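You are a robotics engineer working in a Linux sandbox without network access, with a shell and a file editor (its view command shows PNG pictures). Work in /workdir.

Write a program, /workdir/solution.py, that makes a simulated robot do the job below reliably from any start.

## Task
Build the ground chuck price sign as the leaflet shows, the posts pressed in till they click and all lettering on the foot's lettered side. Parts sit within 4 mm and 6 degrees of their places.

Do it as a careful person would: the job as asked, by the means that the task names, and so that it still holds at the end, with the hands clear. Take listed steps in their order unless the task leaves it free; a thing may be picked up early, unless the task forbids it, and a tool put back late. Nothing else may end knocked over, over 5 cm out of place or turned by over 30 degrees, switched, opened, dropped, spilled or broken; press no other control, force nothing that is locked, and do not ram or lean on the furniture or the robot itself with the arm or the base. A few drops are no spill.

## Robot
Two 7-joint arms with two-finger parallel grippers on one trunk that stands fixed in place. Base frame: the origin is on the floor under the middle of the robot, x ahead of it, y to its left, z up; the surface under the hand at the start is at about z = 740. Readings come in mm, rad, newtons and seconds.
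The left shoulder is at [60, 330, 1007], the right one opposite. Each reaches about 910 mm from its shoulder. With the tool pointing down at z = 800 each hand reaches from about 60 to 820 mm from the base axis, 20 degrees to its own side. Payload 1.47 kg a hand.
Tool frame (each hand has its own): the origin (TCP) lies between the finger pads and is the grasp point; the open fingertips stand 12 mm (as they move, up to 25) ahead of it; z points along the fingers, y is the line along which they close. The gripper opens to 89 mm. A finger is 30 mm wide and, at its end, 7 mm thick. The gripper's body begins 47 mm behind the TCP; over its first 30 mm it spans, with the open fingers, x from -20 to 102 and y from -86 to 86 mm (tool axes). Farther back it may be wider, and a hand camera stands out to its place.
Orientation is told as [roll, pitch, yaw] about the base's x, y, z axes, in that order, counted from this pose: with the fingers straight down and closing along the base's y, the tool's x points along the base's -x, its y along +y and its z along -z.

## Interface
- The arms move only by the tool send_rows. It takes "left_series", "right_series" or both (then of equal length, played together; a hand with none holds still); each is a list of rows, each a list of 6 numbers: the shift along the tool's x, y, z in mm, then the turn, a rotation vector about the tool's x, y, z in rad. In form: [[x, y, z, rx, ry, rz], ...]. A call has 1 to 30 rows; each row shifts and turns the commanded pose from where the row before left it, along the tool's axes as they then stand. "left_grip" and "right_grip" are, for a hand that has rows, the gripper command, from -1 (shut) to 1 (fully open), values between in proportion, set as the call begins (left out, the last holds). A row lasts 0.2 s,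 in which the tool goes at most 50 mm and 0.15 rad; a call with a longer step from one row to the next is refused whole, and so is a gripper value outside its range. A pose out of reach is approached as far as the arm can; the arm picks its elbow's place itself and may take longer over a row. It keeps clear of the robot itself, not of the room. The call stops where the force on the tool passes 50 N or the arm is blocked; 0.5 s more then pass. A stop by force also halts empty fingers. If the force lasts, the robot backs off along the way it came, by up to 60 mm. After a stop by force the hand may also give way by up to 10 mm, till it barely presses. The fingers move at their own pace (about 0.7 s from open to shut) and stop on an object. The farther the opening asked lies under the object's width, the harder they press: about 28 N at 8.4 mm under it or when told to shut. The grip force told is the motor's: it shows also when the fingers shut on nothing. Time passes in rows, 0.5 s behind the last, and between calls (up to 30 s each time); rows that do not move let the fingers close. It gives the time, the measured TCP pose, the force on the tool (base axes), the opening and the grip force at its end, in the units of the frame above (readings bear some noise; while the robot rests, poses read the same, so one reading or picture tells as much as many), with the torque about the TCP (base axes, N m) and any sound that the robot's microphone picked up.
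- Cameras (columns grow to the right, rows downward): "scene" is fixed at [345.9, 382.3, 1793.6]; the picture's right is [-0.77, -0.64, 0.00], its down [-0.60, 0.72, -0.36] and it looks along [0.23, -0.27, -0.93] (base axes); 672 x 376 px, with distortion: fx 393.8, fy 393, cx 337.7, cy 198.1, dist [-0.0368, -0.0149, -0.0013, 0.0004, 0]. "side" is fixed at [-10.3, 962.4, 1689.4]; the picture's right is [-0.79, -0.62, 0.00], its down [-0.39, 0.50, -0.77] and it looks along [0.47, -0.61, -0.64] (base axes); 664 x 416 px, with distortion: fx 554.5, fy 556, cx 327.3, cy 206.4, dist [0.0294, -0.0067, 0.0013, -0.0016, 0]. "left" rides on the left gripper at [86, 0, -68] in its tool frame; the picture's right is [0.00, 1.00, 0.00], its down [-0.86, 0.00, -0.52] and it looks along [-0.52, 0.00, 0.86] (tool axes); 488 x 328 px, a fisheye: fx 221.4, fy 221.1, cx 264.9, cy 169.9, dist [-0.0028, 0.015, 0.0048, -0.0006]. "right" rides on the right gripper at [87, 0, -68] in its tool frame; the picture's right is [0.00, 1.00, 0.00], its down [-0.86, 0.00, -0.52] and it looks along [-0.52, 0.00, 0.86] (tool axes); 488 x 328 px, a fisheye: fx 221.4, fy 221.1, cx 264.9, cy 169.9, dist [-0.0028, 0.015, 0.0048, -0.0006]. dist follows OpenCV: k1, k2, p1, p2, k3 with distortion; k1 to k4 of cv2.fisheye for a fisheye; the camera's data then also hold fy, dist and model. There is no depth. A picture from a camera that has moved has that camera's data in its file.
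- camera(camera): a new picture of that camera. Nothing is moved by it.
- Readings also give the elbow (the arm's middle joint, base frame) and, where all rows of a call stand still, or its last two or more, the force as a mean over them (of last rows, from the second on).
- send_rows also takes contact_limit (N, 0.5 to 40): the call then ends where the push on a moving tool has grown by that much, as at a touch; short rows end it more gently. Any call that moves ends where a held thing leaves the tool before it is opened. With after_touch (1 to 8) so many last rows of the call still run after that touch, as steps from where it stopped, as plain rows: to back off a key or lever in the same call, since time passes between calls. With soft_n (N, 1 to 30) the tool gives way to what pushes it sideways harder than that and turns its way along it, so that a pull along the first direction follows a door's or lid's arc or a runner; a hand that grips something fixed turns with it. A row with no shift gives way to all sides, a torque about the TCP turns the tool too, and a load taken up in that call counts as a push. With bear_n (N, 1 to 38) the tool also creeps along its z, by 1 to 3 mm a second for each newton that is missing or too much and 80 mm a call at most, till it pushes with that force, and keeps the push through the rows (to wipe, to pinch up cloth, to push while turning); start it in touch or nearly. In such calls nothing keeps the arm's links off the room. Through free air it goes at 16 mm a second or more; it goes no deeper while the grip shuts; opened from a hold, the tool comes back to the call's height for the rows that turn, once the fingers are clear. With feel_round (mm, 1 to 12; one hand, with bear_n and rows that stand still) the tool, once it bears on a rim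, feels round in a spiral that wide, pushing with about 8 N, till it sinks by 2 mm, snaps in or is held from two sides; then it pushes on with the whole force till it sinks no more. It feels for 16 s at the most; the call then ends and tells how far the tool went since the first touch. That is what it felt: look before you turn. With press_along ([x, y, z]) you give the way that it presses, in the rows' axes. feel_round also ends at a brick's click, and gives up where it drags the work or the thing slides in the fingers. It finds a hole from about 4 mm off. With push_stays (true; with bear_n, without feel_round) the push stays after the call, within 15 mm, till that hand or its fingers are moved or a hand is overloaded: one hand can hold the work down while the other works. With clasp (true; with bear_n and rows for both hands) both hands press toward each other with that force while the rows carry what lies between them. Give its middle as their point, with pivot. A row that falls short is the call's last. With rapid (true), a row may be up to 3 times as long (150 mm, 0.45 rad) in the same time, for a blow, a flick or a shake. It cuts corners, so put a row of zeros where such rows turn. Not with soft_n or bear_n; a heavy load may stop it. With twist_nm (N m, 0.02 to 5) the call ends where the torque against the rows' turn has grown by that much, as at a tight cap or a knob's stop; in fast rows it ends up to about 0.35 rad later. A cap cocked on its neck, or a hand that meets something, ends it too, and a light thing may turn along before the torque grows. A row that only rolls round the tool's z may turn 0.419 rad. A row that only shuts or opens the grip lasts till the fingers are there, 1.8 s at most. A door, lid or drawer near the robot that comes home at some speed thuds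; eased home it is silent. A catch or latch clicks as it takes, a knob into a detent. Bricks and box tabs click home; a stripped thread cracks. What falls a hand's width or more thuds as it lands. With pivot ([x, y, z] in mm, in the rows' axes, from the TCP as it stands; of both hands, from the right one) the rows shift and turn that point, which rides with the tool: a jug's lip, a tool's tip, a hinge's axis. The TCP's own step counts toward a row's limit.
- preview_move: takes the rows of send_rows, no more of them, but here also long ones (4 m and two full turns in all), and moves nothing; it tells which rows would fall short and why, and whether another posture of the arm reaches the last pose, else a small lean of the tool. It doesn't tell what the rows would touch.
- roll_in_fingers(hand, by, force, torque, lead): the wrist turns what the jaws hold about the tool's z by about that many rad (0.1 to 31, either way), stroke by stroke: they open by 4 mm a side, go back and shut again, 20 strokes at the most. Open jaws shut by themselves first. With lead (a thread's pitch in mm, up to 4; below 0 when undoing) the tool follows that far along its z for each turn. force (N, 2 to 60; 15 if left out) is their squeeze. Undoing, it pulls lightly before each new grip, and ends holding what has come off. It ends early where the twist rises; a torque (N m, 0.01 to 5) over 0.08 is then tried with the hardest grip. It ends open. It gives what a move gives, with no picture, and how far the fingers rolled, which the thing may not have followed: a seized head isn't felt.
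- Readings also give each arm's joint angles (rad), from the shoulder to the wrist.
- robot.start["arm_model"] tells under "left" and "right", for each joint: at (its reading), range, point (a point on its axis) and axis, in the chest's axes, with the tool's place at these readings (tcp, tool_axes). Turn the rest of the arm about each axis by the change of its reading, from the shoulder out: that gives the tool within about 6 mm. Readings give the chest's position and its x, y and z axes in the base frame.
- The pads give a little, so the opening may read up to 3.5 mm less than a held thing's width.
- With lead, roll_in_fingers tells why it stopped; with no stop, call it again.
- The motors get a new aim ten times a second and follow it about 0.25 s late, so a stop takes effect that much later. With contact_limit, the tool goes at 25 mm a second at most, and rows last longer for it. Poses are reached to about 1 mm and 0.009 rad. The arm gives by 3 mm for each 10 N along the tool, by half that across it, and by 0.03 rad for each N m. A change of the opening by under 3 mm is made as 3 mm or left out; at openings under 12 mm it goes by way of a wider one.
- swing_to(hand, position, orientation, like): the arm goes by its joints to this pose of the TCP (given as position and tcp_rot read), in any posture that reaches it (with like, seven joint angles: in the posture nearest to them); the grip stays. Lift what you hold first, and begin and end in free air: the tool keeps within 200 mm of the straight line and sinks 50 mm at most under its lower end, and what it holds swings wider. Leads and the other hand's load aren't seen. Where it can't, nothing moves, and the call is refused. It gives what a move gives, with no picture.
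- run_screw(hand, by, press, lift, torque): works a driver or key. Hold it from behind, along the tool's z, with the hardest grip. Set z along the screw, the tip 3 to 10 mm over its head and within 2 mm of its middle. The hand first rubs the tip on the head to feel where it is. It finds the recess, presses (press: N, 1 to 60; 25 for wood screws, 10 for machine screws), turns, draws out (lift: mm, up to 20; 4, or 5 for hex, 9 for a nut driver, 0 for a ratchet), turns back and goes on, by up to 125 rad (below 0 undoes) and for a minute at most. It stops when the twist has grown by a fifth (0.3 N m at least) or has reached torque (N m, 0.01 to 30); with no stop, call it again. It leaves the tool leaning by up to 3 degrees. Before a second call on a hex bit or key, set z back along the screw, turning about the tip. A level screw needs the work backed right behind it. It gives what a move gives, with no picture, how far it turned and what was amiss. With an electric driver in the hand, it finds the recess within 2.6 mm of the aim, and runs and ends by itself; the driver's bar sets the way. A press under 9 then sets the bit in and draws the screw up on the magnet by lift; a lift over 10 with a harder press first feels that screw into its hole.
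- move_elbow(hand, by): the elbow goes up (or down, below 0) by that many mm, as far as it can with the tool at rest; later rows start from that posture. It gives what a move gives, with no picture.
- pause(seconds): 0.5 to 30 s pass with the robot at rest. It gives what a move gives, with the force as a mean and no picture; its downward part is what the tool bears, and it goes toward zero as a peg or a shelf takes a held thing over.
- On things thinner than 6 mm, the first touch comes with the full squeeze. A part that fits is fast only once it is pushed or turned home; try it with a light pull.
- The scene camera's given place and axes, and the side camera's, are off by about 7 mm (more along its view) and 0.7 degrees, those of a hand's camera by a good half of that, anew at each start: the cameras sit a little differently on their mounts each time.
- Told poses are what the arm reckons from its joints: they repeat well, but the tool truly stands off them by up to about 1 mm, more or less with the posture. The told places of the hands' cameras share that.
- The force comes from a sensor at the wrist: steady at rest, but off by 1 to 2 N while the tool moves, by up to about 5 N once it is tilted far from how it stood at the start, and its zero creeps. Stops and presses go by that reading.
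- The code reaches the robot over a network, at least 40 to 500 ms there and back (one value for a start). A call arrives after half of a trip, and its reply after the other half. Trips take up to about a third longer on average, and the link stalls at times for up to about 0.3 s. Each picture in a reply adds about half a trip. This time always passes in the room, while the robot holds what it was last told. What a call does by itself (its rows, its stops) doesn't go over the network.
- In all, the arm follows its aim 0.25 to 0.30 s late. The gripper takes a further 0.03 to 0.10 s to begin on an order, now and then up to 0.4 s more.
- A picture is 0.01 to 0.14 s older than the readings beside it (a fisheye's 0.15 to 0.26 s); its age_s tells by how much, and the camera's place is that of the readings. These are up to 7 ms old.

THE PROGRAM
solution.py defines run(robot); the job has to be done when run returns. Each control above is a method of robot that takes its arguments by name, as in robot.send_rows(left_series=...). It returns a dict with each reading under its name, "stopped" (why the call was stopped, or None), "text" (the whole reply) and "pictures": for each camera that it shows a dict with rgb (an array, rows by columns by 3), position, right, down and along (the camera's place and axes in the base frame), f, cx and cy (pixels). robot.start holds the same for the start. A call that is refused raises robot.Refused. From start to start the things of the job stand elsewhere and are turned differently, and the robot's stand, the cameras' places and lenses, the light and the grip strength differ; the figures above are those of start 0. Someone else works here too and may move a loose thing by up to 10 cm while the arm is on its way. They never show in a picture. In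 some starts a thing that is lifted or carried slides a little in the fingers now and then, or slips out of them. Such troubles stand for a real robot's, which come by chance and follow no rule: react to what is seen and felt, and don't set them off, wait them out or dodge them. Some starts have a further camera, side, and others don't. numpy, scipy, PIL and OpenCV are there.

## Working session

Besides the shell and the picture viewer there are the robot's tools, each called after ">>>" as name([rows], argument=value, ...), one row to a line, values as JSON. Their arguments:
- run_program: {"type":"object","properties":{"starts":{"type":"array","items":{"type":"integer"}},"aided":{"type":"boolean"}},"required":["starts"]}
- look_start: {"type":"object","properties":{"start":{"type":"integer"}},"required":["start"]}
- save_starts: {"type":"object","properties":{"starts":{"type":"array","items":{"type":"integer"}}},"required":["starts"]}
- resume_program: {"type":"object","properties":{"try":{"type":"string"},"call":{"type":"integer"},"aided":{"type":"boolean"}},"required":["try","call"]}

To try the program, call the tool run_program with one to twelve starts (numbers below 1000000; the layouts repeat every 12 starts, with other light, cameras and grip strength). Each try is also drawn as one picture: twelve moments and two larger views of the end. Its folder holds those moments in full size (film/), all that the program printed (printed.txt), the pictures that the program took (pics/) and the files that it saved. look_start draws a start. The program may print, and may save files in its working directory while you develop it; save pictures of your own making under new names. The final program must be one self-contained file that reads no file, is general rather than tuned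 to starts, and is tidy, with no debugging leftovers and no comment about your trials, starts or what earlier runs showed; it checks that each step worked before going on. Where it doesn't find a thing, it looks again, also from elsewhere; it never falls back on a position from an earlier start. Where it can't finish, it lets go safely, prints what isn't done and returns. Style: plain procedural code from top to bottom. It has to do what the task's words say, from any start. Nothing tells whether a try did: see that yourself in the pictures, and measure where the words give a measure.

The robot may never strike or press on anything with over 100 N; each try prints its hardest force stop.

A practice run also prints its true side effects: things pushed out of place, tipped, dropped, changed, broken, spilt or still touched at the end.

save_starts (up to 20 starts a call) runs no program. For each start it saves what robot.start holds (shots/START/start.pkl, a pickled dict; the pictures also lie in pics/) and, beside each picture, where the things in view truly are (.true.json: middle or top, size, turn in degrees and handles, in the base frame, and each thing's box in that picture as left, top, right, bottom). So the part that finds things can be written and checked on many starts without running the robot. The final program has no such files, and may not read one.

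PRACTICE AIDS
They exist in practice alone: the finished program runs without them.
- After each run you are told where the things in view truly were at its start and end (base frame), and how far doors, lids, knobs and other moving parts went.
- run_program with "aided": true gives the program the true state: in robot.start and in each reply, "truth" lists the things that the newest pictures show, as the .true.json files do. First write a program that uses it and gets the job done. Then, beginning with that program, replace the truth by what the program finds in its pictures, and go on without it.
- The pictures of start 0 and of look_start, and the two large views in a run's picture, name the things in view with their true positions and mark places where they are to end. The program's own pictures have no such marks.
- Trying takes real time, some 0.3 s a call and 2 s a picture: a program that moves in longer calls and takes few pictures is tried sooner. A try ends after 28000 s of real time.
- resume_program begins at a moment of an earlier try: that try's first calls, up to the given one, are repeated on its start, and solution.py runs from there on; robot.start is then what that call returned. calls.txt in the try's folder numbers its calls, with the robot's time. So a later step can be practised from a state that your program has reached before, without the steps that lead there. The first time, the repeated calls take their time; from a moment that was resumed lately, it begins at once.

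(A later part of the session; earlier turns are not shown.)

>>> run_program(starts=[54,55,56,57,58,59], aided=true)

```text
start 54: the program ran to its end; ended at 2520 s after 1552 calls; force stops 0; side effects: none; picture: runs/020_start54/film.png
truly, at the start (base frame, mm): price rail middle [670.0, 564.0, 751.0], turned 82.0 degrees; dollar tile middle [386.0, -45.0, 746.0], turned -111.0 degrees; figure three tile middle [731.0, 68.0, 746.0], turned -173.0 degrees; point tile middle [482.0, 254.0, 746.0], turned -171.0 degrees; figure nine tile middle [523.0, 133.0, 746.0], turned -9.0 degrees; figure eight tile middle [628.0, -337.0, 746.0], turned -76.0 degrees; ground chuck panel middle [592.0, 534.0, 774.0], turned -94.0 degrees; cross bar middle [739.0, 444.0, 755.0], turned -85.0 degrees; offer flag middle [723.0, 192.0, 777.0], turned -103.0 degrees; grooved post middle [763.0, -53.0, 828.0], turned -92.0 degrees; grooved post middle [760.0, -113.0, 828.0], turned -92.0 degrees; figure four tile middle [508.0, -134.0, 781.0], turned -80.0 degrees; ground round panel middle [508.0, 530.0, 774.0], turned -90.0 degrees; figure seven tile middle [633.0, -98.0, 781.0], turned -90.0 degrees; tile holder middle [514.0, -166.0, 750.0], turned -80.0 degrees; panel holder middle [508.0, 530.0, 748.0], turned -90.0 degrees
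truly, at the end (base frame, mm): price rail middle [608.0, 199.0, 787.0], turned -90.0 degrees; dollar tile middle [608.0, 277.0, 818.0], turned -90.0 degrees; figure three tile middle [609.0, 239.0, 818.0], turned -90.0 degrees; point tile middle [608.0, 199.0, 818.0], turned -90.0 degrees; figure nine tile middle [608.0, 161.0, 818.0], turned -90.0 degrees; figure eight tile middle [609.0, 122.0, 818.0], turned -90.0 degrees; ground chuck panel middle [608.0, 199.0, 876.0], turned -90.0 degrees; cross bar middle [608.0, 200.0, 918.0], turned -90.0 degrees; offer flag middle [608.0, 200.0, 949.0], turned -90.0 degrees; grooved post middle [608.0, 315.0, 835.0], turned -90.0 degrees; grooved post middle [608.0, 85.0, 835.0], turned -90.0 degrees; ground round panel middle [508.0, 530.0, 774.0], turned -90.0 degrees; panel holder middle [508.0, 530.0, 748.0], turned -90.0 degrees; panel holder middle [591.0, 534.0, 748.0], turned -94.0 degrees
Setback: the post has slid in the fingers.
Setback: the post has slid in the fingers.
Setback: the post has slid in the fingers.
inject tile [609. 282. 944.]
Setback: the tile slipped out of the left hand.
Setback: the tile is not in its seat.
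Setback: the right hand missed the tile.
Setback: the right hand missed the tile.
inject tile [611. 125. 944.]
Setback: the tile slipped out of the left hand.
Setback: the tile is not in its seat.
Setback: the tile slipped out of the left hand.
Setback: the tile is not in its seat.
Setback: the panel slipped out of the left hand.
Setback: the bar slipped out of the left hand.
Setback: the left arm could not swing: stopped (left hand): the held thing left the tool; the commanded pose is now the measured one.
inject flag [ 612.  200. 1004.]
Setback: the flag has slid in the fingers.
The sign is built.
calls 1552 pics 304 real 1762 cpu 158 built 12

start 55: the program ran to its end; ended at 2257 s after 1088 calls; force stops 0; side effects: none; picture: runs/020_start55/film.png
truly, at the start (base frame, mm): price rail middle [679.0, 275.0, 751.0], turned -84.0 degrees; dollar tile middle [461.0, -59.0, 746.0], turned -129.0 degrees; figure three tile middle [373.0, -110.0, 746.0], turned 27.0 degrees; point tile middle [361.0, -344.0, 746.0], turned 124.0 degrees; figure nine tile middle [716.0, -61.0, 746.0], turned -167.0 degrees; figure eight tile middle [701.0, -248.0, 746.0], turned 2.0 degrees; ground chuck panel middle [608.0, 356.0, 774.0], turned -87.0 degrees; cross bar middle [734.0, 300.0, 755.0], turned -87.0 degrees; offer flag middle [722.0, 58.0, 777.0], turned -96.0 degrees; grooved post middle [844.0, -183.0, 828.0], turned -108.0 degrees; grooved post middle [826.0, -240.0, 828.0], turned -108.0 degrees; ground round panel middle [508.0, 330.0, 774.0], turned -90.0 degrees; panel holder middle [508.0, 330.0, 748.0], turned -90.0 degrees; figure six tile middle [528.0, -426.0, 780.0], turned -90.0 degrees; panel holder middle [608.0, 356.0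, 748.0], turned -87.0 degrees; sign foot middle [608.0, 0.0, 758.0], turned -90.0 degrees
truly, at the end (base frame, mm): price rail middle [679.0, 275.0, 751.0], turned -84.0 degrees; dollar tile middle [461.0, -59.0, 746.0], turned -129.0 degrees; figure three tile middle [373.0, -110.0, 746.0], turned 27.0 degrees; point tile middle [361.0, -344.0, 746.0], turned 124.0 degrees; figure nine tile middle [716.0, -61.0, 746.0], turned -167.0 degrees; figure eight tile middle [701.0, -248.0, 746.0], turned 2.0 degrees; ground chuck panel middle [608.0, 356.0, 774.0], turned -87.0 degrees; cross bar middle [734.0, 300.0, 755.0], turned -87.0 degrees; offer flag middle [722.0, 58.0, 777.0], turned -96.0 degrees; grooved post middle [608.0, 115.0, 835.0], turned -90.0 degrees; grooved post middle [518.0, 130.0, 767.0], turned -98.0 degrees; figure six tile middle [528.0, -426.0, 780.0], turned -90.0 degrees; ground round panel middle [508.0, 330.0, 774.0], turned -90.0 degrees; panel holder middle [508.0, 330.0, 748.0], turned -90.0 degrees; figure four tile middle [528.0, -298.0, 781.0], turned -90.0 degrees; tile holder middle [528.0, -330.0, 750.0], turned -90.0 degrees
inject post [609. 113. 952.]
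Setback: the post slipped out of the right hand.
Setback: the post is not in its seat.
Setback: the post is not where it was.
Setback: the post is not where it was.
Setback: the post is not where it was.
Setback: the post is not where it was.
Setback: no hand can reach the post.
Setback: no hand can reach the post.
Setback: no hand can reach the post.
Setback: no hand can reach the post.
Setback: no hand can reach the post.
Setback: no hand can reach the post.
Setback: no hand can reach the post.
Setback: no hand can reach the post.
Setback: no hand can reach the post.
Setback: no hand can reach the post.
Setback: no hand can reach the post.
Setback: no hand can reach the post.
Setback: no hand can reach the post.
Setback: no hand can reach the post.
Setback: no hand can reach the post.
Setback: no hand can reach the post.
Setback: no hand can reach the post.
Setback: no hand can reach the post.
Setback: no hand can reach the post.
Setback: no hand can reach the post.
Setback: no hand can reach the post.
Setback: no hand can reach the post.
Setback: no hand can reach the post.
Setback: no hand can reach the post.
Setback: no hand can reach the post.
Setback: no hand can reach the post.
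Setback: no hand can reach the post.
Setback: no hand can reach the post.
Setback: no hand can reach the post.
Setback: no hand can reach the post.
Setback: no hand can reach the post.
Setback: no hand can reach the post.
Setback: no hand can reach the post.
Setback: no hand can reach the post.
Setback: no hand can reach the post.
Setback: no hand can reach the post.
Not done: post, rail, tile, panel, bar, flag
calls 1088 pics 201 real 1707 cpu 426 built 2

start 56: the program ran to its end; ended at 1791 s after 1101 calls; force stops 0; side effects: none; picture: runs/020_start56/film.png
truly, at the start (base frame, mm): price rail middle [671.0, 350.0, 751.0], turned -85.0 degrees; dollar tile middle [449.0, -221.0, 746.0], turned -23.0 degrees; figure three tile middle [608.0, -460.0, 746.0], turned 121.0 degrees; point tile middle [886.0, -160.0, 746.0], turned 22.0 degrees; figure nine tile middle [481.0, 90.0, 746.0], turned 146.0 degrees; figure eight tile middle [467.0, -319.0, 754.0], turned 64.0 degrees; ground chuck panel middle [592.0, 390.0, 774.0], turned -97.0 degrees; cross bar middle [765.0, 381.0, 755.0], turned 97.0 degrees; offer flag middle [755.0, 64.0, 777.0], turned -65.0 degrees; grooved post middle [724.0, -158.0, 828.0], turned -96.0 degrees; grooved post middle [718.0, -217.0, 828.0], turned -96.0 degrees; figure four tile middle [528.0, -248.0, 781.0], turned -90.0 degrees; tile holder middle [528.0, -280.0, 750.0], turned -90.0 degrees; figure seven tile middle [633.0, -248.0, 781.0], turned -90.0 degrees; figure six tile middle [528.0, -376.0, 780.0], turned -90.0 degrees; tile holder middle [633.0, -280.0, 750.0], turned -90.0 degrees
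truly, at the end (base frame, mm): price rail middle [608.0, 50.0, 787.0], turned -90.0 degrees; dollar tile middle [609.0, 128.0, 818.0], turned -90.0 degrees; figure three tile middle [608.0, 89.0, 818.0], turned -90.0 degrees; point tile middle [608.0, 50.0, 818.0], turned -90.0 degrees; figure nine tile middle [608.0, 11.0, 818.0], turned -90.0 degrees; figure eight tile middle [609.0, -28.0, 818.0], turned -90.0 degrees; ground chuck panel middle [608.0, 50.0, 876.0], turned -90.0 degrees; cross bar middle [608.0, 51.0, 918.0], turned 90.0 degrees; offer flag middle [608.0, 50.0, 949.0], turned -90.0 degrees; grooved post middle [608.0, 165.0, 835.0], turned -90.0 degrees; grooved post middle [608.0, -65.0, 835.0], turned -90.0 degrees; ground round panel middle [508.0, 380.0, 774.0], turned -90.0 degrees; figure six tile middle [528.0, -376.0, 780.0], turned -90.0 degrees; panel holder middle [508.0, 380.0, 748.0], turned -90.0 degrees; panel holder middle [591.0, 390.0, 748.0], turned -97.0 degrees
inject rail [611.  49. 958.]
Setback: the rail slipped out of the left hand.
inject tile [609. -17. 944.]
Setback: the tile slipped out of the right hand.
Setback: the tile is not where it was.
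Setback: the tile is not where it was.
inject panel [611.  51. 978.]
Setback: the panel slipped out of the left hand.
The sign is built.
calls 1101 pics 224 real 1340 cpu 145 built 12

start 57: the program ran to its end; ended at 3573 s after 2068 calls; force stops 0; side effects: none; picture: runs/020_start57/film.png
truly, at the start (base frame, mm): price rail middle [682.0, 355.0, 751.0], turned -90.0 degrees; dollar tile middle [714.0, -49.0, 746.0], turned -88.0 degrees; figure three tile middle [909.0, -189.0, 746.0], turned 159.0 degrees; point tile middle [426.0, 34.0, 746.0], turned 96.0 degrees; figure nine tile middle [420.0, -73.0, 746.0], turned 172.0 degrees; figure eight tile middle [498.0, -36.0, 746.0], turned -63.0 degrees; ground chuck panel middle [614.0, 330.0, 774.0], turned -94.0 degrees; cross bar middle [747.0, 417.0, 755.0], turned -83.0 degrees; offer flag middle [732.0, 91.0, 777.0], turned -100.0 degrees; grooved post middle [726.0, -276.0, 828.0], turned -84.0 degrees; grooved post middle [733.0, -336.0, 828.0], turned -84.0 degrees; figure four tile middle [528.0, -298.0, 781.0], turned -90.0 degrees; tile holder middle [528.0, -330.0, 750.0], turned -90.0 degrees; ground round panel middle [508.0, 330.0, 774.0], turned -90.0 degrees; figure seven tile middle [633.0, -298.0, 781.0], turned -90.0 degrees; sign foot middle [608.0, 0.0, 758.0], turned -90.0 degrees
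truly, at the end (base frame, mm): price rail middle [611.0, 0.0, 787.0], turned -89.0 degrees; dollar tile middle [609.0, 78.0, 818.0], turned -89.0 degrees; figure three tile middle [610.0, 39.0, 818.0], turned -90.0 degrees; point tile middle [611.0, 0.0, 818.0], turned -89.0 degrees; figure nine tile middle [611.0, -39.0, 818.0], turned -89.0 degrees; figure eight tile middle [612.0, -77.0, 818.0], turned -89.0 degrees; ground chuck panel middle [610.0, 1.0, 876.0], turned -89.0 degrees; cross bar middle [611.0, 1.0, 918.0], turned -88.0 degrees; offer flag middle [611.0, 0.0, 949.0], turned -90.0 degrees; grooved post middle [608.0, 115.0, 835.0], turned -90.0 degrees; grooved post middle [291.0, -520.0, 749.0], turned 50.0 degrees; figure six tile middle [528.0, -426.0, 780.0], turned -90.0 degrees; ground round panel middle [508.0, 330.0, 774.0], turned -90.0 degrees; panel holder middle [508.0, 330.0, 748.0], turned -90.0 degrees; figure four tile middle [528.0, -298.0, 781.0], turned -90.0 degrees; tile holder middle [528.0, -330.0, 750.0], turned -90.0 degrees
inject post [ 608. -102.  960.]
Setback: the post slipped out of the right hand.
Setback: the post is not in its seat.
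Setback: the post is not where it was.
Setback: the post is not where it was.
Setback: the post did not click.
Setback: the post did not click.
Not sure: a post was pressed as hard as the hand may, but no click was heard.
Setback: the tile is not where it was.
Setback: the tile slipped out of the left hand.
Setback: the tile slipped out of the left hand.
Setback: the tile is not in its seat.
inject tile [594.   3. 863.]
Setback: the tile slipped out of the right hand.
Setback: the tile is not in its seat.
inject tile [607.  82. 943.]
Setback: the tile slipped out of the left hand.
Setback: the tile is not in its seat.
Setback: the tile is not where it was.
inject flag [ 610.   14. 1030.]
Setback: the flag slipped out of the left hand.
Setback: the flag is not in its seat.
Not sure: not seen in its seat: post.
calls 2068 pics 430 real 2477 cpu 364 built 12

start 58: the program ran to its end; ended at 3396 s after 1619 calls; force stops 0; side effects: none; picture: runs/020_start58/film.png
truly, at the start (base frame, mm): price rail middle [695.0, 331.0, 751.0], turned -95.0 degrees; dollar tile middle [515.0, -543.0, 746.0], turned -113.0 degrees; figure three tile middle [339.0, -83.0, 746.0], turned 33.0 degrees; point tile middle [858.0, -182.0, 746.0], turned 175.0 degrees; figure nine tile middle [481.0, -127.0, 746.0], turned 83.0 degrees; figure eight tile middle [718.0, -146.0, 746.0], turned 136.0 degrees; ground chuck panel middle [611.0, 301.0, 774.0], turned -99.0 degrees; cross bar middle [755.0, 375.0, 755.0], turned 92.0 degrees; offer flag middle [760.0, 37.0, 777.0], turned -109.0 degrees; grooved post middle [707.0, -291.0, 828.0], turned -82.0 degrees; grooved post middle [715.0, -350.0, 828.0], turned -82.0 degrees; figure four tile middle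 [528.0, -298.0, 781.0], turned -90.0 degrees; ground round panel middle [508.0, 330.0, 774.0], turned -90.0 degrees; tile holder middle [528.0, -330.0, 750.0], turned -90.0 degrees; panel holder middle [508.0, 330.0, 748.0], turned -90.0 degrees; figure seven tile middle [633.0, -298.0, 781.0], turned -90.0 degrees
truly, at the end (base frame, mm): price rail middle [651.0, 8.0, 779.0], turned -144.0 degrees; dollar tile middle [515.0, -543.0, 746.0], turned -113.0 degrees; figure three tile middle [339.0, -83.0, 746.0], turned 33.0 degrees; point tile middle [858.0, -182.0, 746.0], turned 175.0 degrees; figure nine tile middle [481.0, -127.0, 746.0], turned 83.0 degrees; figure eight tile middle [718.0, -146.0, 746.0], turned 136.0 degrees; ground chuck panel middle [611.0, 301.0, 774.0], turned -99.0 degrees; cross bar middle [755.0, 375.0, 755.0], turned 92.0 degrees; offer flag middle [760.0, 37.0, 777.0], turned -109.0 degrees; grooved post middle [608.0, 115.0, 835.0], turned 90.0 degrees; grooved post middle [608.0, -115.0, 835.0], turned -90.0 degrees; figure six tile middle [528.0, -426.0, 780.0], turned -90.0 degrees; ground round panel middle [508.0, 330.0, 774.0], turned -90.0 degrees; panel holder middle [508.0, 330.0, 748.0], turned -90.0 degrees; figure four tile middle [528.0, -298.0, 781.0], turned -90.0 degrees; tile holder middle [528.0, -330.0, 750.0], turned -90.0 degrees
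Setback: the rail slipped out of the left hand.
inject rail [608.   7. 977.]
Setback: the rail slipped out of the left hand.
Setback: the rail is not in its seat.
Setback: the rail is not where it was.
Setback: the rail is not where it was.
Setback: the rail is not where it was.
Setback: the rail is not where it was.
Setback: the rail is not where it was.
Setback: the rail is not where it was.
Setback: the rail is not where it was.
Setback: the rail is not where it was.
Setback: the rail is not where it was.
Setback: the rail is not where it was.
Setback: the rail is not where it was.
Setback: the rail is not where it was.
Setback: the right hand missed the rail.
Setback: the left hand missed the rail.
Not done: rail, tile, panel, bar, flag
calls 1619 pics 352 real 2190 cpu 457 built 3

start 59: the program ran to its end; ended at 2116 s after 1324 calls; force stops 0; side effects: none; picture: runs/020_start59/film.png
truly, at the start (base frame, mm): price rail middle [676.0, 470.0, 751.0], turned 97.0 degrees; dollar tile middle [471.0, 242.0, 746.0], turned -145.0 degrees; figure three tile middle [592.0, -22.0, 746.0], turned 85.0 degrees; point tile middle [455.0, 27.0, 746.0], turned 74.0 degrees; figure nine tile middle [579.0, -149.0, 746.0], turned 166.0 degrees; figure eight tile middle [432.0, -199.0, 746.0], turned -42.0 degrees; ground chuck panel middle [593.0, 464.0, 774.0], turned -91.0 degrees; cross bar middle [754.0, 454.0, 755.0], turned -88.0 degrees; offer flag middle [727.0, 169.0, 777.0], turned -114.0 degrees; grooved post middle [819.0, -16.0, 828.0], turned -98.0 degrees; grooved post middle [811.0, -76.0, 828.0], turned -98.0 degrees; figure four tile middle [528.0, -148.0, 781.0], turned -90.0 degrees; tile holder middle [528.0, -180.0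, 750.0], turned -90.0 degrees; ground round panel middle [508.0, 480.0, 774.0], turned -90.0 degrees; figure six tile middle [528.0, -276.0, 780.0], turned -90.0 degrees; figure seven tile middle [633.0, -148.0, 781.0], turned -90.0 degrees
truly, at the end (base frame, mm): price rail middle [608.0, 150.0, 787.0], turned -90.0 degrees; dollar tile middle [608.0, 228.0, 818.0], turned -90.0 degrees; figure three tile middle [608.0, 189.0, 818.0], turned -90.0 degrees; point tile middle [608.0, 150.0, 818.0], turned -90.0 degrees; figure nine tile middle [609.0, 111.0, 818.0], turned -90.0 degrees; figure eight tile middle [608.0, 71.0, 818.0], turned -90.0 degrees; ground chuck panel middle [608.0, 150.0, 876.0], turned -90.0 degrees; cross bar middle [608.0, 151.0, 918.0], turned -90.0 degrees; offer flag middle [608.0, 150.0, 949.0], turned -90.0 degrees; grooved post middle [608.0, 35.0, 835.0], turned -90.0 degrees; grooved post middle [608.0, 265.0, 835.0], turned 90.0 degrees; ground round panel middle [508.0, 480.0, 774.0], turned -90.0 degrees; panel holder middle [508.0, 480.0, 748.0], turned -90.0 degrees; panel holder middle [593.0, 464.0, 748.0], turned -91.0 degrees; figure six tile middle [528.0, -276.0, 780.0], turned -90.0 degrees
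Setback: the right hand missed the tile.
Setback: the post slipped out of the right hand.
Setback: the post is not in its seat.
Setback: the tile slipped out of the right hand.
inject tile [604.  94. 940.]
Setback: the tile slipped out of the right hand.
Setback: the tile is not in its seat.
inject tile [612. 188. 944.]
Setback: the tile slipped out of the left hand.
Setback: the tile is not in its seat.
inject flag [604. 156. 995.]
Setback: the flag has slid in the fingers.
The sign is built.
calls 1324 pics 257 real 1573 cpu 171 built 12
```

```bash
cd /workdir; ./lg 020_start57 | sed -n 1,140p | cut -c1-170
```

```text
> first_look
 # 1 swing r [427.7 -393.1 1028.3] F [0.1 -0.1 0.3] gap 88.7 dq0.01 
 # 2 swing r [300. -559.5 1039.7] F [0. 0. -0.3] gap 88.7 dq0.05 
 # 3 send_ l [416.6 202. 1051.9] F [0.1 0. 0.] gap 88.7 n1 
 # 4 swing l [400.2 1.8 1009.7] F [0. -0.2 0.] gap 88.7 dq0.07 
 @ view 0 left call 6
 # 7 swing l [400.9 258.7 1010.1] F [0.3 0.1 -0.1] gap 88.7 dq0.02 
 @ view 1 left call 9
 # 10 swing l [419.9 314.2 1011.6] F [0.2 0.2 -0.1] gap 88.7 dq0.02 
 # 11 swing l [429.9 375.1 1011.6] F [0.2 0. -0.1] gap 88.7 dq0.03 
 # 12 swing l [430.5 436.8 1011.4] F [0.2 0.1 0.] gap 88.7 dq0.06 
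 # 13 swing l [420.2 499.9 1009.9] F [0.2 0.1 0.1] gap 88.7 dq0.06 
 @ view 2 left call 15
 # 16 swing l [619.3 491. 1010.5] F [0.1 0.1 -0.1] gap 88.7 dq0.04 
 @ view 3 left call 18
 # 19 swing l [626.6 434.5 1006.9] F [0.1 0.2 0.2] gap 88.7 dq0.04 
 # 20 swing l [630.2 377. 1004.7] F [0.2 0.1 -0.1] gap 88.7 dq0.01 
 # 21 swing l [628.2 317.6 1006.7] F [0.1 0.3 0.] gap 88.7 dq0.03 
 # 22 swing l [619.6 260. 1010.7] F [0. 0.2 -0.1] gap 88.7 dq0.02 
 @ view 4 left call 24
 # 25 swing l [620.2 49.4 1010.4] F [0. 0. 0.2] gap 88.7 dq0.04 
 @ view 5 left call 27
 # 28 swing l [679.4 69.8 1010.8] F [-0.1 0.2 0.3] gap 88.7 dq0.03 
 @ view 6 left call 30
 # 31 swing l [700.1 330.3 1009.5] F [0. 0.1 0.2] gap 88.7 dq0.02 
 @ view 7 left call 33
 # 34 swing l [300. 559.9 1040.5] F [0. 0.2 0.] gap 88.7 dq0.06 
 # 35 send_ r [300.1 -560. 1039.9] F [0.3 0. -0.2] gap 88.7 n1 
 # 36 swing r [462.8 -326.4 1036.1] F [-0.2 0.1 -0.1] gap 88.7 dq0.02 
 # 37 swing r [398.9 1.4 1009.9] F [0.1 0.2 -0.4] gap 88.7 dq0.17 
 @ view 8 right call 39
 # 40 swing r [399.8 -261.7 1010.] F [0. -0.1 -0.1] gap 88.7 dq0.01 
 @ view 9 right call 42
 # 43 swing r [419.2 -316. 1010.9] F [0. 0.3 -0.1] gap 88.7 dq0.02 
 # 44 swing r [429.8 -375.7 1012.2] F [0.1 0.3 0.] gap 88.7 dq0.02 
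 # 45 swing r [429.8 -437. 1011.4] F [0.1 0.7 -0.4] gap 88.7 dq0.05 
 # 46 swing r [420.1 -499.8 1010.3] F [0.2 0.3 0.1] gap 88.7 dq0.05 
 @ view 10 right call 48
 # 49 swing r [620. -490. 1008.9] F [0. 0.3 -0.3] gap 88.7 dq0.04 
 @ view 11 right call 51
 # 52 swing r [628.1 -432.9 1005.5] F [0.4 0. -0.2] gap 88.7 dq0.04 
 # 53 swing r [631. -375.1 1004.1] F [0.1 0.2 0.1] gap 88.7 dq0.01 
 # 54 swing r [628.2 -317.6 1006.2] F [0.2 0.3 0.1] gap 88.7 dq0.04 
 # 55 swing r [619.4 -260.5 1010.2] F [0.2 0.1 0.2] gap 88.7 dq0.00 
 @ view 12 right call 57
 # 58 swing r [619.8 -50.8 1010.] F [0.1 0.3 -0.1] gap 88.7 dq0.03 
 @ view 13 right call 60
 # 61 swing r [679.6 -70. 1009.7] F [-0.4 -0.2 0.1] gap 88.7 dq0.03 
 @ view 14 right call 63
 # 64 swing r [690.9 -130.5 996.1] F [-0.2 0.1 0.1] gap 88.7 dq0.02 
 # 65 swing r [698.5 -195.7 992.] F [-0.1 0.1 0.] gap 88.7 dq0.04 
 # 66 swing r [702.5 -262.1 997.7] F [-0.3 0. 0.] gap 88.7 dq0.02 
 # 67 swing r [700. -329.5 1010.1] F [-0.4 0. 0.3] gap 88.7 dq0.01 
 @ view 15 right call 69
 # 70 swing r [299. -559.7 1039.2] F [-0.1 0.1 -0.5] gap 88.7 dq0.01 
 < take_stock {} cpu15.4
 stock foot:0.78 leaflet:0.52 panel:0.48 panel holder:0.69 spare panel:0.88 panel holder:0.77 flag:0.60 flag holder:0.77 tile:0.80 tile:0.75 tile:0.80 tile:0.67 tile:0.52
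< first_look None cpu19.1
> examine <foot [607.2 -0.6 758.] q0.78>
 # 71 swing r [540.8 -383.5 986.8] F [-0.3 0.4 0.3] gap 88.7 dq0.01 
 # 72 swing r [575.8 -11.2 897.] F [-0.2 0.6 0.3] gap 88.7 dq0.01 
 @ view 16 right call 74
 # 75 swing r [574.2 8.2 887.8] F [-0.6 0.4 0.3] gap 88.7 dq0.00 
 # 76 swing r [576.4 20.1 881.9] F [-0.5 0.3 0.3] gap 88.7 dq0.00 
 # 77 swing r [580.8 25.3 881.8] F [-0.8 0.1 0.4] gap 88.7 dq0.02 
 # 78 swing r [587.6 25.9 887.8] F [-0.6 -0.2 0.6] gap 88.7 dq0.02 
 @ view 17 right call 80
 < settle 0.66 <foot [608.2 -1.1 758.] q0.66> cpu0.5
 ink foot [None, None] None
 # 81 swing r [579.5 13. 853.3] F [-1. 0.1 0.2] gap 88.7 dq0.03 
 @ view 18 right call 83
 ink foot ['0.492 d0.91 s1.00', None] foot
< examine None <foot foot [608.2 -1.1 758.] q0.66> cpu1.3
 truth sign foot est-true [0.23 -1.15 -0.] yaw -90.0 tilt 0 est yaw -90.2 tilt 0.0
# 84 swing r [549.3 -403. 978.6] F [-0.4 -0.3 0.6] gap 88.7 dq0.04 
# 85 swing r [299.9 -558.5 1040.4] F [-0.5 0.1 0.2] gap 88.7 dq0.05 
> examine <post [725.86 -276.55 828.42] q0.52>
 # 86 swing r [415.3 -543.2 1060.4] F [-0.5 0.2 0.3] gap 88.7 dq0.02 
 # 87 swing r [531.9 -492.6 1063.9] F [-0.4 0.3 -0.1] gap 88.7 dq0.12 
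 # 88 swing r [636.1 -406.5 1051.7] F [-0.3 0.5 0.] gap 88.7 dq0.03 
 # 89 swing r [714.9 -290.8 1025.] F [-0.3 0.4 -0.3] gap 88.7 dq0.02 
 @ view 19 right call 91
 # 92 swing r [710.4 -292.3 1021.4] F [-0.1 0.4 0.1] gap 88.7 dq0.01 
 # 93 swing r [706.3 -290.9 1018.4] F [-0.5 0.4 -0.1] gap 88.7 dq0.03 
 # 94 swing r [701.9 -286.9 1019.9] F [-0.5 0.4 0.2] gap 88.7 dq0.05 
 # 95 swing r [697.1 -278.5 1020.6] F [-0.6 0.4 0.1] gap 88.7 dq0.08 
 @ view 20 right call 97
 < settle 0.56 <post [725.39 -276.82 828.42] q0.56> cpu0.1
< examine None <post [725.39 -276.82 828.42] q0.56> cpu0.5
 truth grooved post est-true [-0.61 -0.82 0.42] yaw -84.0 tilt 0 est yaw 95.9 tilt 0.1
< plan_pick {cost=0.37 hand=right width=18.00 spare=14.00} <post [725.39 -276.82 828.42] q0.56> cpu1.1
> pick_up <post [725.39 -276.82 828.42] q0.56> {cost=0.37 hand=right width=18.00 spare=14.00}
 # 98 send_ r [697.1 -278.6 1020.6] F [-0.7 0.2 0.3] gap 31.9 n1 
 # 99 swing r [725.1 -278. 964.2] F [0. 0.5 -0.4] gap 31.9 dq0.01 
 @ view 21 right call 101
 # 102 send_ r [725.4 -277.1 964.2] F [0.1 0.7 -0.3] gap 31.9 n1 
 # 103 send_ r [726.1 -277.1 894.4] F [-0.3 0.5 -0.2] gap 31.9 n15 contact_limit=6 
 # 104 send_ r [726. -277.1 894.2] F [-0.2 0.6 -0.2] gap 18.0 n1 
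 # 105 send_ r [725.5 -276.6 962.9] F [-0.2 0.8 -1.6] gap 18.0 n14 contact_limit=20 
< pick_up None <post [725.16 -274.98 897.13] q0.56> cpu0.0
> put_in right {cost=0.12 spare=14.00}
 # 106 swing r [609.5 113.1 961.5] F [0.1 0.4 -1.4] gap 18.0 dq0.03 
 # 107 swing l [497.9 232.7 908.7] F [0.4 -0.2 -0.2] gap 88.7 dq0.06 
 # 108 swing l [507.7 61.8 867.4] F [0.7 -0.2 0.4] gap 88.7 dq0.03 
 < watch True cpu0.2
 @ view 22 left call 110
 @ view 23 right call 111
 < measure_sign 0.73 cpu0.0
 truth sign foot est-true [0.61 -0.46 -0.] yaw -90.0 tilt 0 est yaw -90.1 tilt 0.0
 < measure_held 0.71 cpu0.1
 truth grooved post est-true [0.58 0.29 0.01] yaw -90.0 tilt 0 est yaw 90.1 tilt 0.4
 # 112 send_ r [608.6 113.6 963.8] F [0.1 0.8 -1.8] gap 18.0 n1 
 # 113 send_ r [608. 113.4 931.9] F [-0.1 0.5 -1.4] gap 18.0 n7 contact_limit=8 
 @ view 24 left call 115
 @ view 25 right call 116
 < measure_sign 0.73 cpu0.0
 truth sign foot est-true [0.73 -0.35 -0.] yaw -90.0 tilt 0 est yaw -90.0 tilt 0.0
 < measure_held 0.75 cpu0.1
 truth grooved post est-true [0.33 -0.41 -0.97] yaw -90.0 tilt 0 est yaw 89.7 tilt 0.4
 # 117 send_ r [608. 113.6 929.5] F [0.1 0.7 -1.5] gap 18.0 n1 contact_limit=8 
 # 118 send_ r [608.8 113.8 902.7] F [0. 0.8 0.] gap 18.0 n7 contact_limit=8 stopped in row 7 (right hand): the force on the tool changed by as much as was asked; the com
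 # 119 send_ r [608.8 113.8 902.7] F [0. 0.8 -0.1] gap 32.5 n1 
 # 120 send_ r [608.9 114. 964.8] F [-0.1 0.8 0.] gap 32.5 n3 
< put_in None cpu0.6
> check_seat
 @ view 26 left call 122
 @ view 27 right call 123
 < measure_sign 0.71 cpu0.0
 truth sign foot est-true [0.69 -0.29 -0.] yaw -90.0 tilt 0 est yaw -90.1 tilt 0.0
 seat? post True q0.68 [0.86 0.3 -0.25 -0.05 -0.31 0.3]
< check_seat None cpu0.1
> press_home <post [608.82 114.71 834.5] q0.56>
 # 124 send_ l [507.6 62.1 867.4] F [0.5 -0.3 0.2] gap 0.0 n1 
 # 125 swing r [603.7 -346.3 1063.7] F [-0.1 0.3 0.] gap 32.5 dq0.01 
 # 126 swing r [300.1 -560.3 1040.3] F [0.1 0.5 -0.2] gap 32.5 dq0.05 
 # 127 swing l [562.8 133. 1028.9] F [0.4 0.2 0.] gap 0.0 dq0.02 
 # 128 swing l [609.4 114.6 978.9] F [0.1 0.2 -0.4] gap 0.0 dq0.01 
 # 129 send_ l [608.2 114.9 980.7] F [0.3 0.2 0.] gap 0.0 n1 
 # 130 send_ l [609. 115. 940.] F [0.4 0.1 0.8] gap 0.0 n10 contact_limit=4 stopped in row 10 (left hand): the force on the tool changed by as much as was asked; the comm
 # 131 send_ l [612.9 113.4 939.9] F [0.7 -0.2 19.4] gap 0.0 n10 bear_n=20 
```

View /workdir/runs/020_start55/film.png

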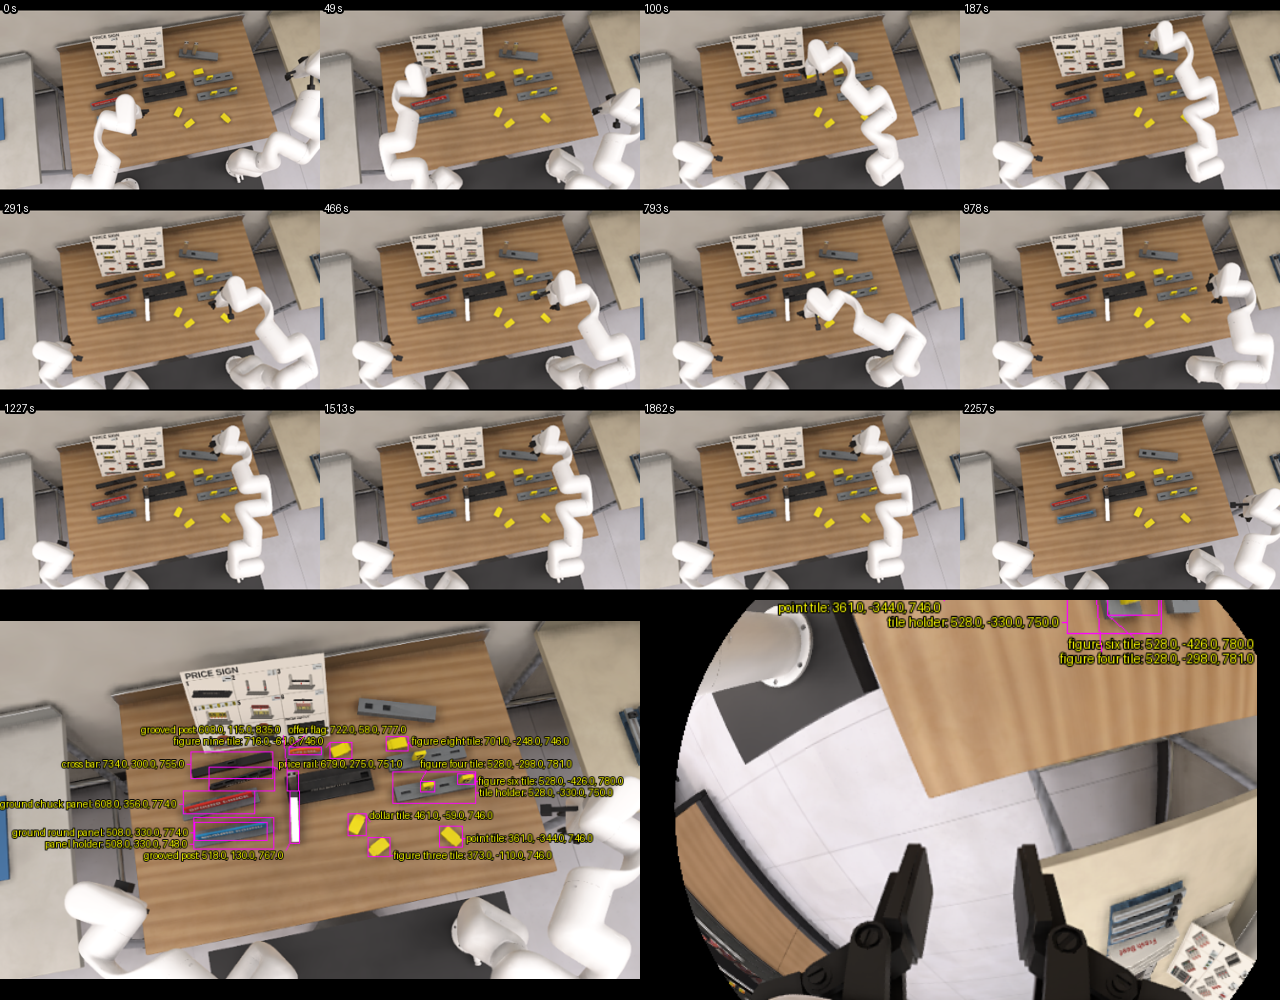

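View /workdir/runs/020_start58/film.png

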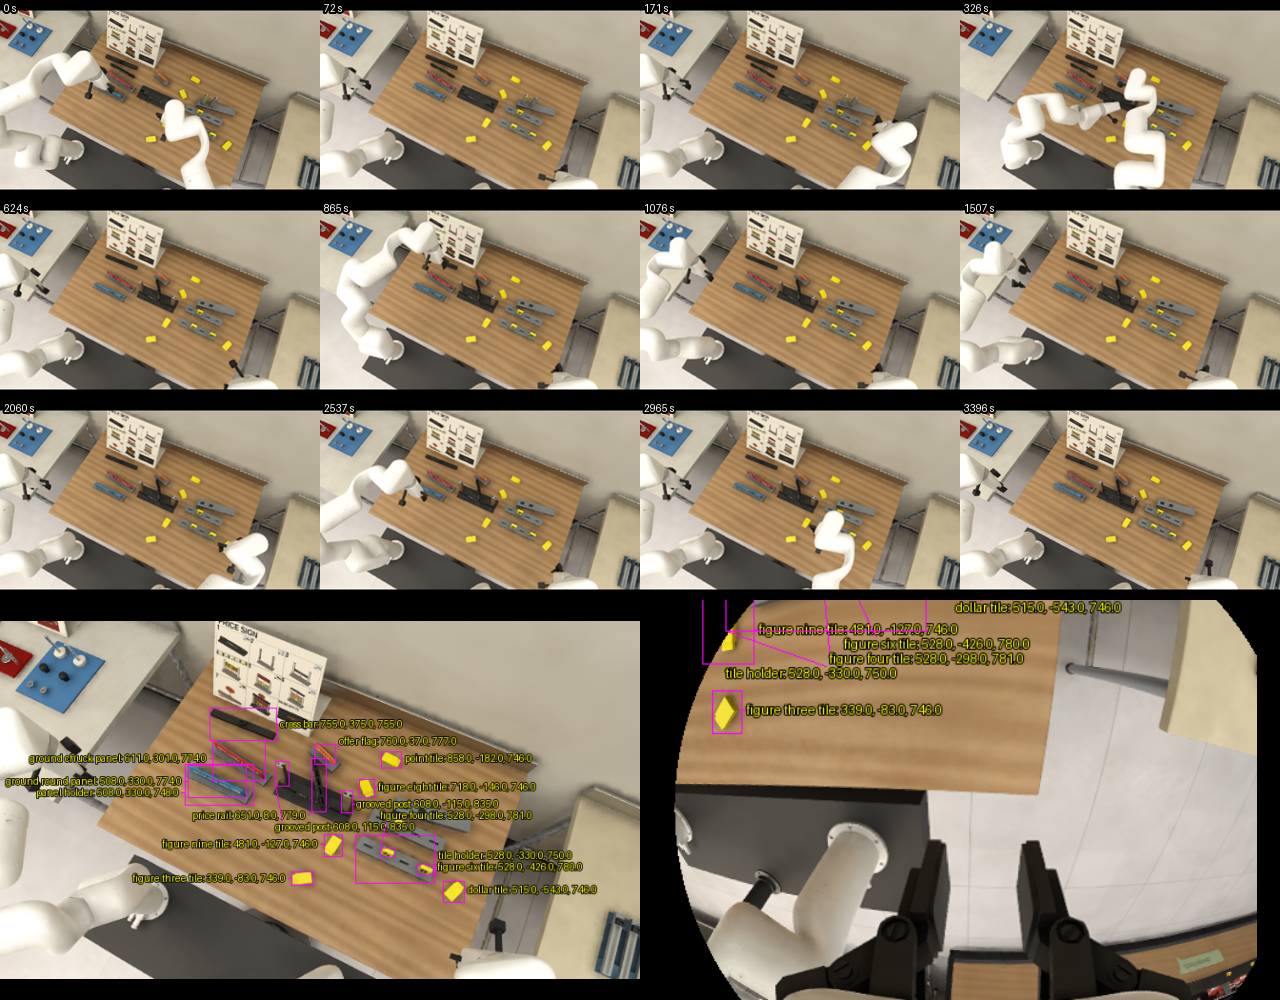

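```bash
cd /workdir && wc -l src/*.py && cat src/i_job.py
```

```text
   132 src/a_geometry.py
   114 src/b_shapes.py
   194 src/c_camera.py
   266 src/d_finding.py
   279 src/e_arms.py
   214 src/f_planning.py
   369 src/g_looking.py
   355 src/h_handling.py
   158 src/i_job.py
  2081 total


# ---------------------------------------------------------------- the job

# The leaflet's steps: a kind of part, and its places along the sign.
STEPS = (('post', SOCKETS), ('rail', [0]), ('tile', SLOTS.values()), ('panel', [0]), ('bar', [0]), ('flag', [0]))


def begin(robot):
    S.robot, S.now, S.clicks, S.unpressed, S.placing = robot, robot.start, 0, None, None
    S.arm = {hand: arm_model(robot.start, hand) for hand in HANDS}
    S.held, S.mount, S.table_colour = dict.fromkeys(HANDS), {}, {}
    S.foot, S.things, S.sign, S.guessed = None, [], [], []
    S.views, S.tours, S.missing = [], 0, None
    S.grips = {kind: list_grips(kind) for kind in GRIP_BLOCKS}
    S.parked = {hand: inverse(hand, (pose([300, side * 560, 1040], side * np.pi / 2 * Z) @ POINTING_DOWN)[None])[0][0]
                for hand, side in zip(HANDS, (1, -1))}


def busy_hand():
    return next((hand for hand in HANDS if S.held[hand]), None)


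def seat_of(part):
    return inv(S.foot.T) @ part.T


def open_places(kind, places):
    return [x for x in places if all(abs(seat_of(part)[0, 3] - x) > 5 for part in S.sign if part.kind == kind)]


def places_for(item, places):
    """Those of a step's open places that a part may go to."""
    if item.kind != 'tile':
        return places[:1]
    return [x for x in places if not item.sign or SLOTS.get(item.sign) == x]


def may_be_spare(item):
    """An unread tile in a holder may not belong to this sign: it is left alone till the table has been searched."""
    return item.kind == 'tile' and not item.sign and stands_raised(item)


def soon_out_of_reach():
    """A part on the table that no hand could get at once the sign stands in the way, or None."""
    sign = placed(S.foot.T, box(270, 40, (0, 200))[None])
    parts = [t for t in loose('tile') + loose('rail') + loose('bar') if not stands_raised(t) and len(t.tried) < 3]
    return next((t for t in parts if not can_pick(t, t.T, np.concatenate([obstacles(t, *loose('post')), sign]))), None)


def take(item, places):
    """Examines a part, and picks it up if it may go to one of these places."""
    item.tried.append((None, None))
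    examine(item)
    if not places_for(item, places) or may_be_spare(item) and S.tours < len(STATIONS):
        return
    if plan := plan_pick(item, places_for(item, places)):
        item.tried[-1] = plan.hand, plan.index
        pick_up(item, plan)
    elif stands_raised(item):
        raise Setback(f'no hand can reach the {item.kind}')
    else:
        drag(item)


def fetch(kind, places):
    """Works toward having a part for one of these places in a hand."""
    for hand in HANDS:
        park(hand)
    candidates = [t for t in loose(kind) if places_for(t, places) and not (may_be_spare(t) and len(t.tried) >= S.tours)]
    if len(S.sign) == 1 and (item := soon_out_of_reach()):
        take(item, list(SLOTS.values()) if item.kind == 'tile' else [0])
    elif candidates:
        take(min(candidates, key=lambda t: (may_be_spare(t), len(t.tried) // 2, norm(middle_of(t)[:2]))), places)
    else:
        search(kind)


def deliver(hand, kind, places):
    """Works toward seating the part that a hand holds; one whose turn has not come is laid within easy reach."""
    item = S.held[hand].item
    S.placing = None
    if item.kind != kind or S.held[hand].misses > 1:
        lay_down(hand, at_home=False)
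    elif item.shape.text and not item.sign:
        show(hand)
    elif not places_for(item, places):
        lay_down(hand, at_home=True)
    elif plan := plan_seating(hand, places_for(item, places)[0]):
        put_in(hand, plan)
    elif plan := plan_handover(hand, places_for(item, places)[0]):
        hand_over(hand, plan)
    else:
        lay_down(hand, at_home=False)


def go_on(kind, places):
    """Makes the next move toward filling these places with parts of this kind."""
    if not S.foot:
        first_look()
    elif S.placing and not busy_hand():
        check_seat(**vars(S.placing))
    elif S.missing:
        search(S.missing)
    elif not S.foot.sided:
        examine(S.foot)
    elif S.unpressed:
        press_home(S.unpressed)
    elif busy_hand():
        deliver(busy_hand(), kind, places)
    else:
        fetch(kind, places)


def attempt(move, *arguments):
    """Makes a move and tells whether it went through. If not, or if a measurement made no sense, the hands draw back."""
    try:
        move(*arguments)
        return True
    except (Setback, S.robot.Refused, ValueError, IndexError) as setback:
        print(f'Setback: {setback}.')
    for hand in HANDS if move is not get_clear else ():
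        attempt(get_clear, hand)
    return False


def do_step(kind, places):
    """Carries out one step of the leaflet; gives up after too many moves without a part going in."""
    moves, built = 0, len(S.sign)
    while open_places(kind, places) or S.unpressed:
        moves, built = moves + 1 if len(S.sign) == built else 0, len(S.sign)
        if moves > 36:
            return False
        attempt(go_on, kind, open_places(kind, places))
    return True


def check_sign():
    """Looks at the finished sign and tells which parts do not show as they should. The rail shows by its tiles."""
    outline = [[-120, 0, 50], [120, 0, 50], [-120, 0, 175], [120, 0, 175], [-40, 0, 215], [0, 0, 235], [40, 0, 215]]
    views = views_of_sign(put(S.foot.T, np.array(outline)) + 20 * sign_front(), (250, 330))
    wrong = [part.kind for part in S.sign[1:] if part.kind != 'rail' and not seen_at_seat(part, seat_of(part), views)[1]]
    print(f'Not sure: not seen in its seat: {", ".join(wrong)}.' if wrong else 'The sign is built.')


def run(robot):
    begin(robot)
    for number, (kind, places) in enumerate(STEPS):
        if not do_step(kind, places):
            print('Not done:', ', '.join(kind for kind, _ in STEPS[number:]))
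            break
    else:
        attempt(check_sign)
    for _ in range(3):
        if busy_hand():
            attempt(lay_down, busy_hand(), False)
    for hand in HANDS:
        attempt(park, hand)
```

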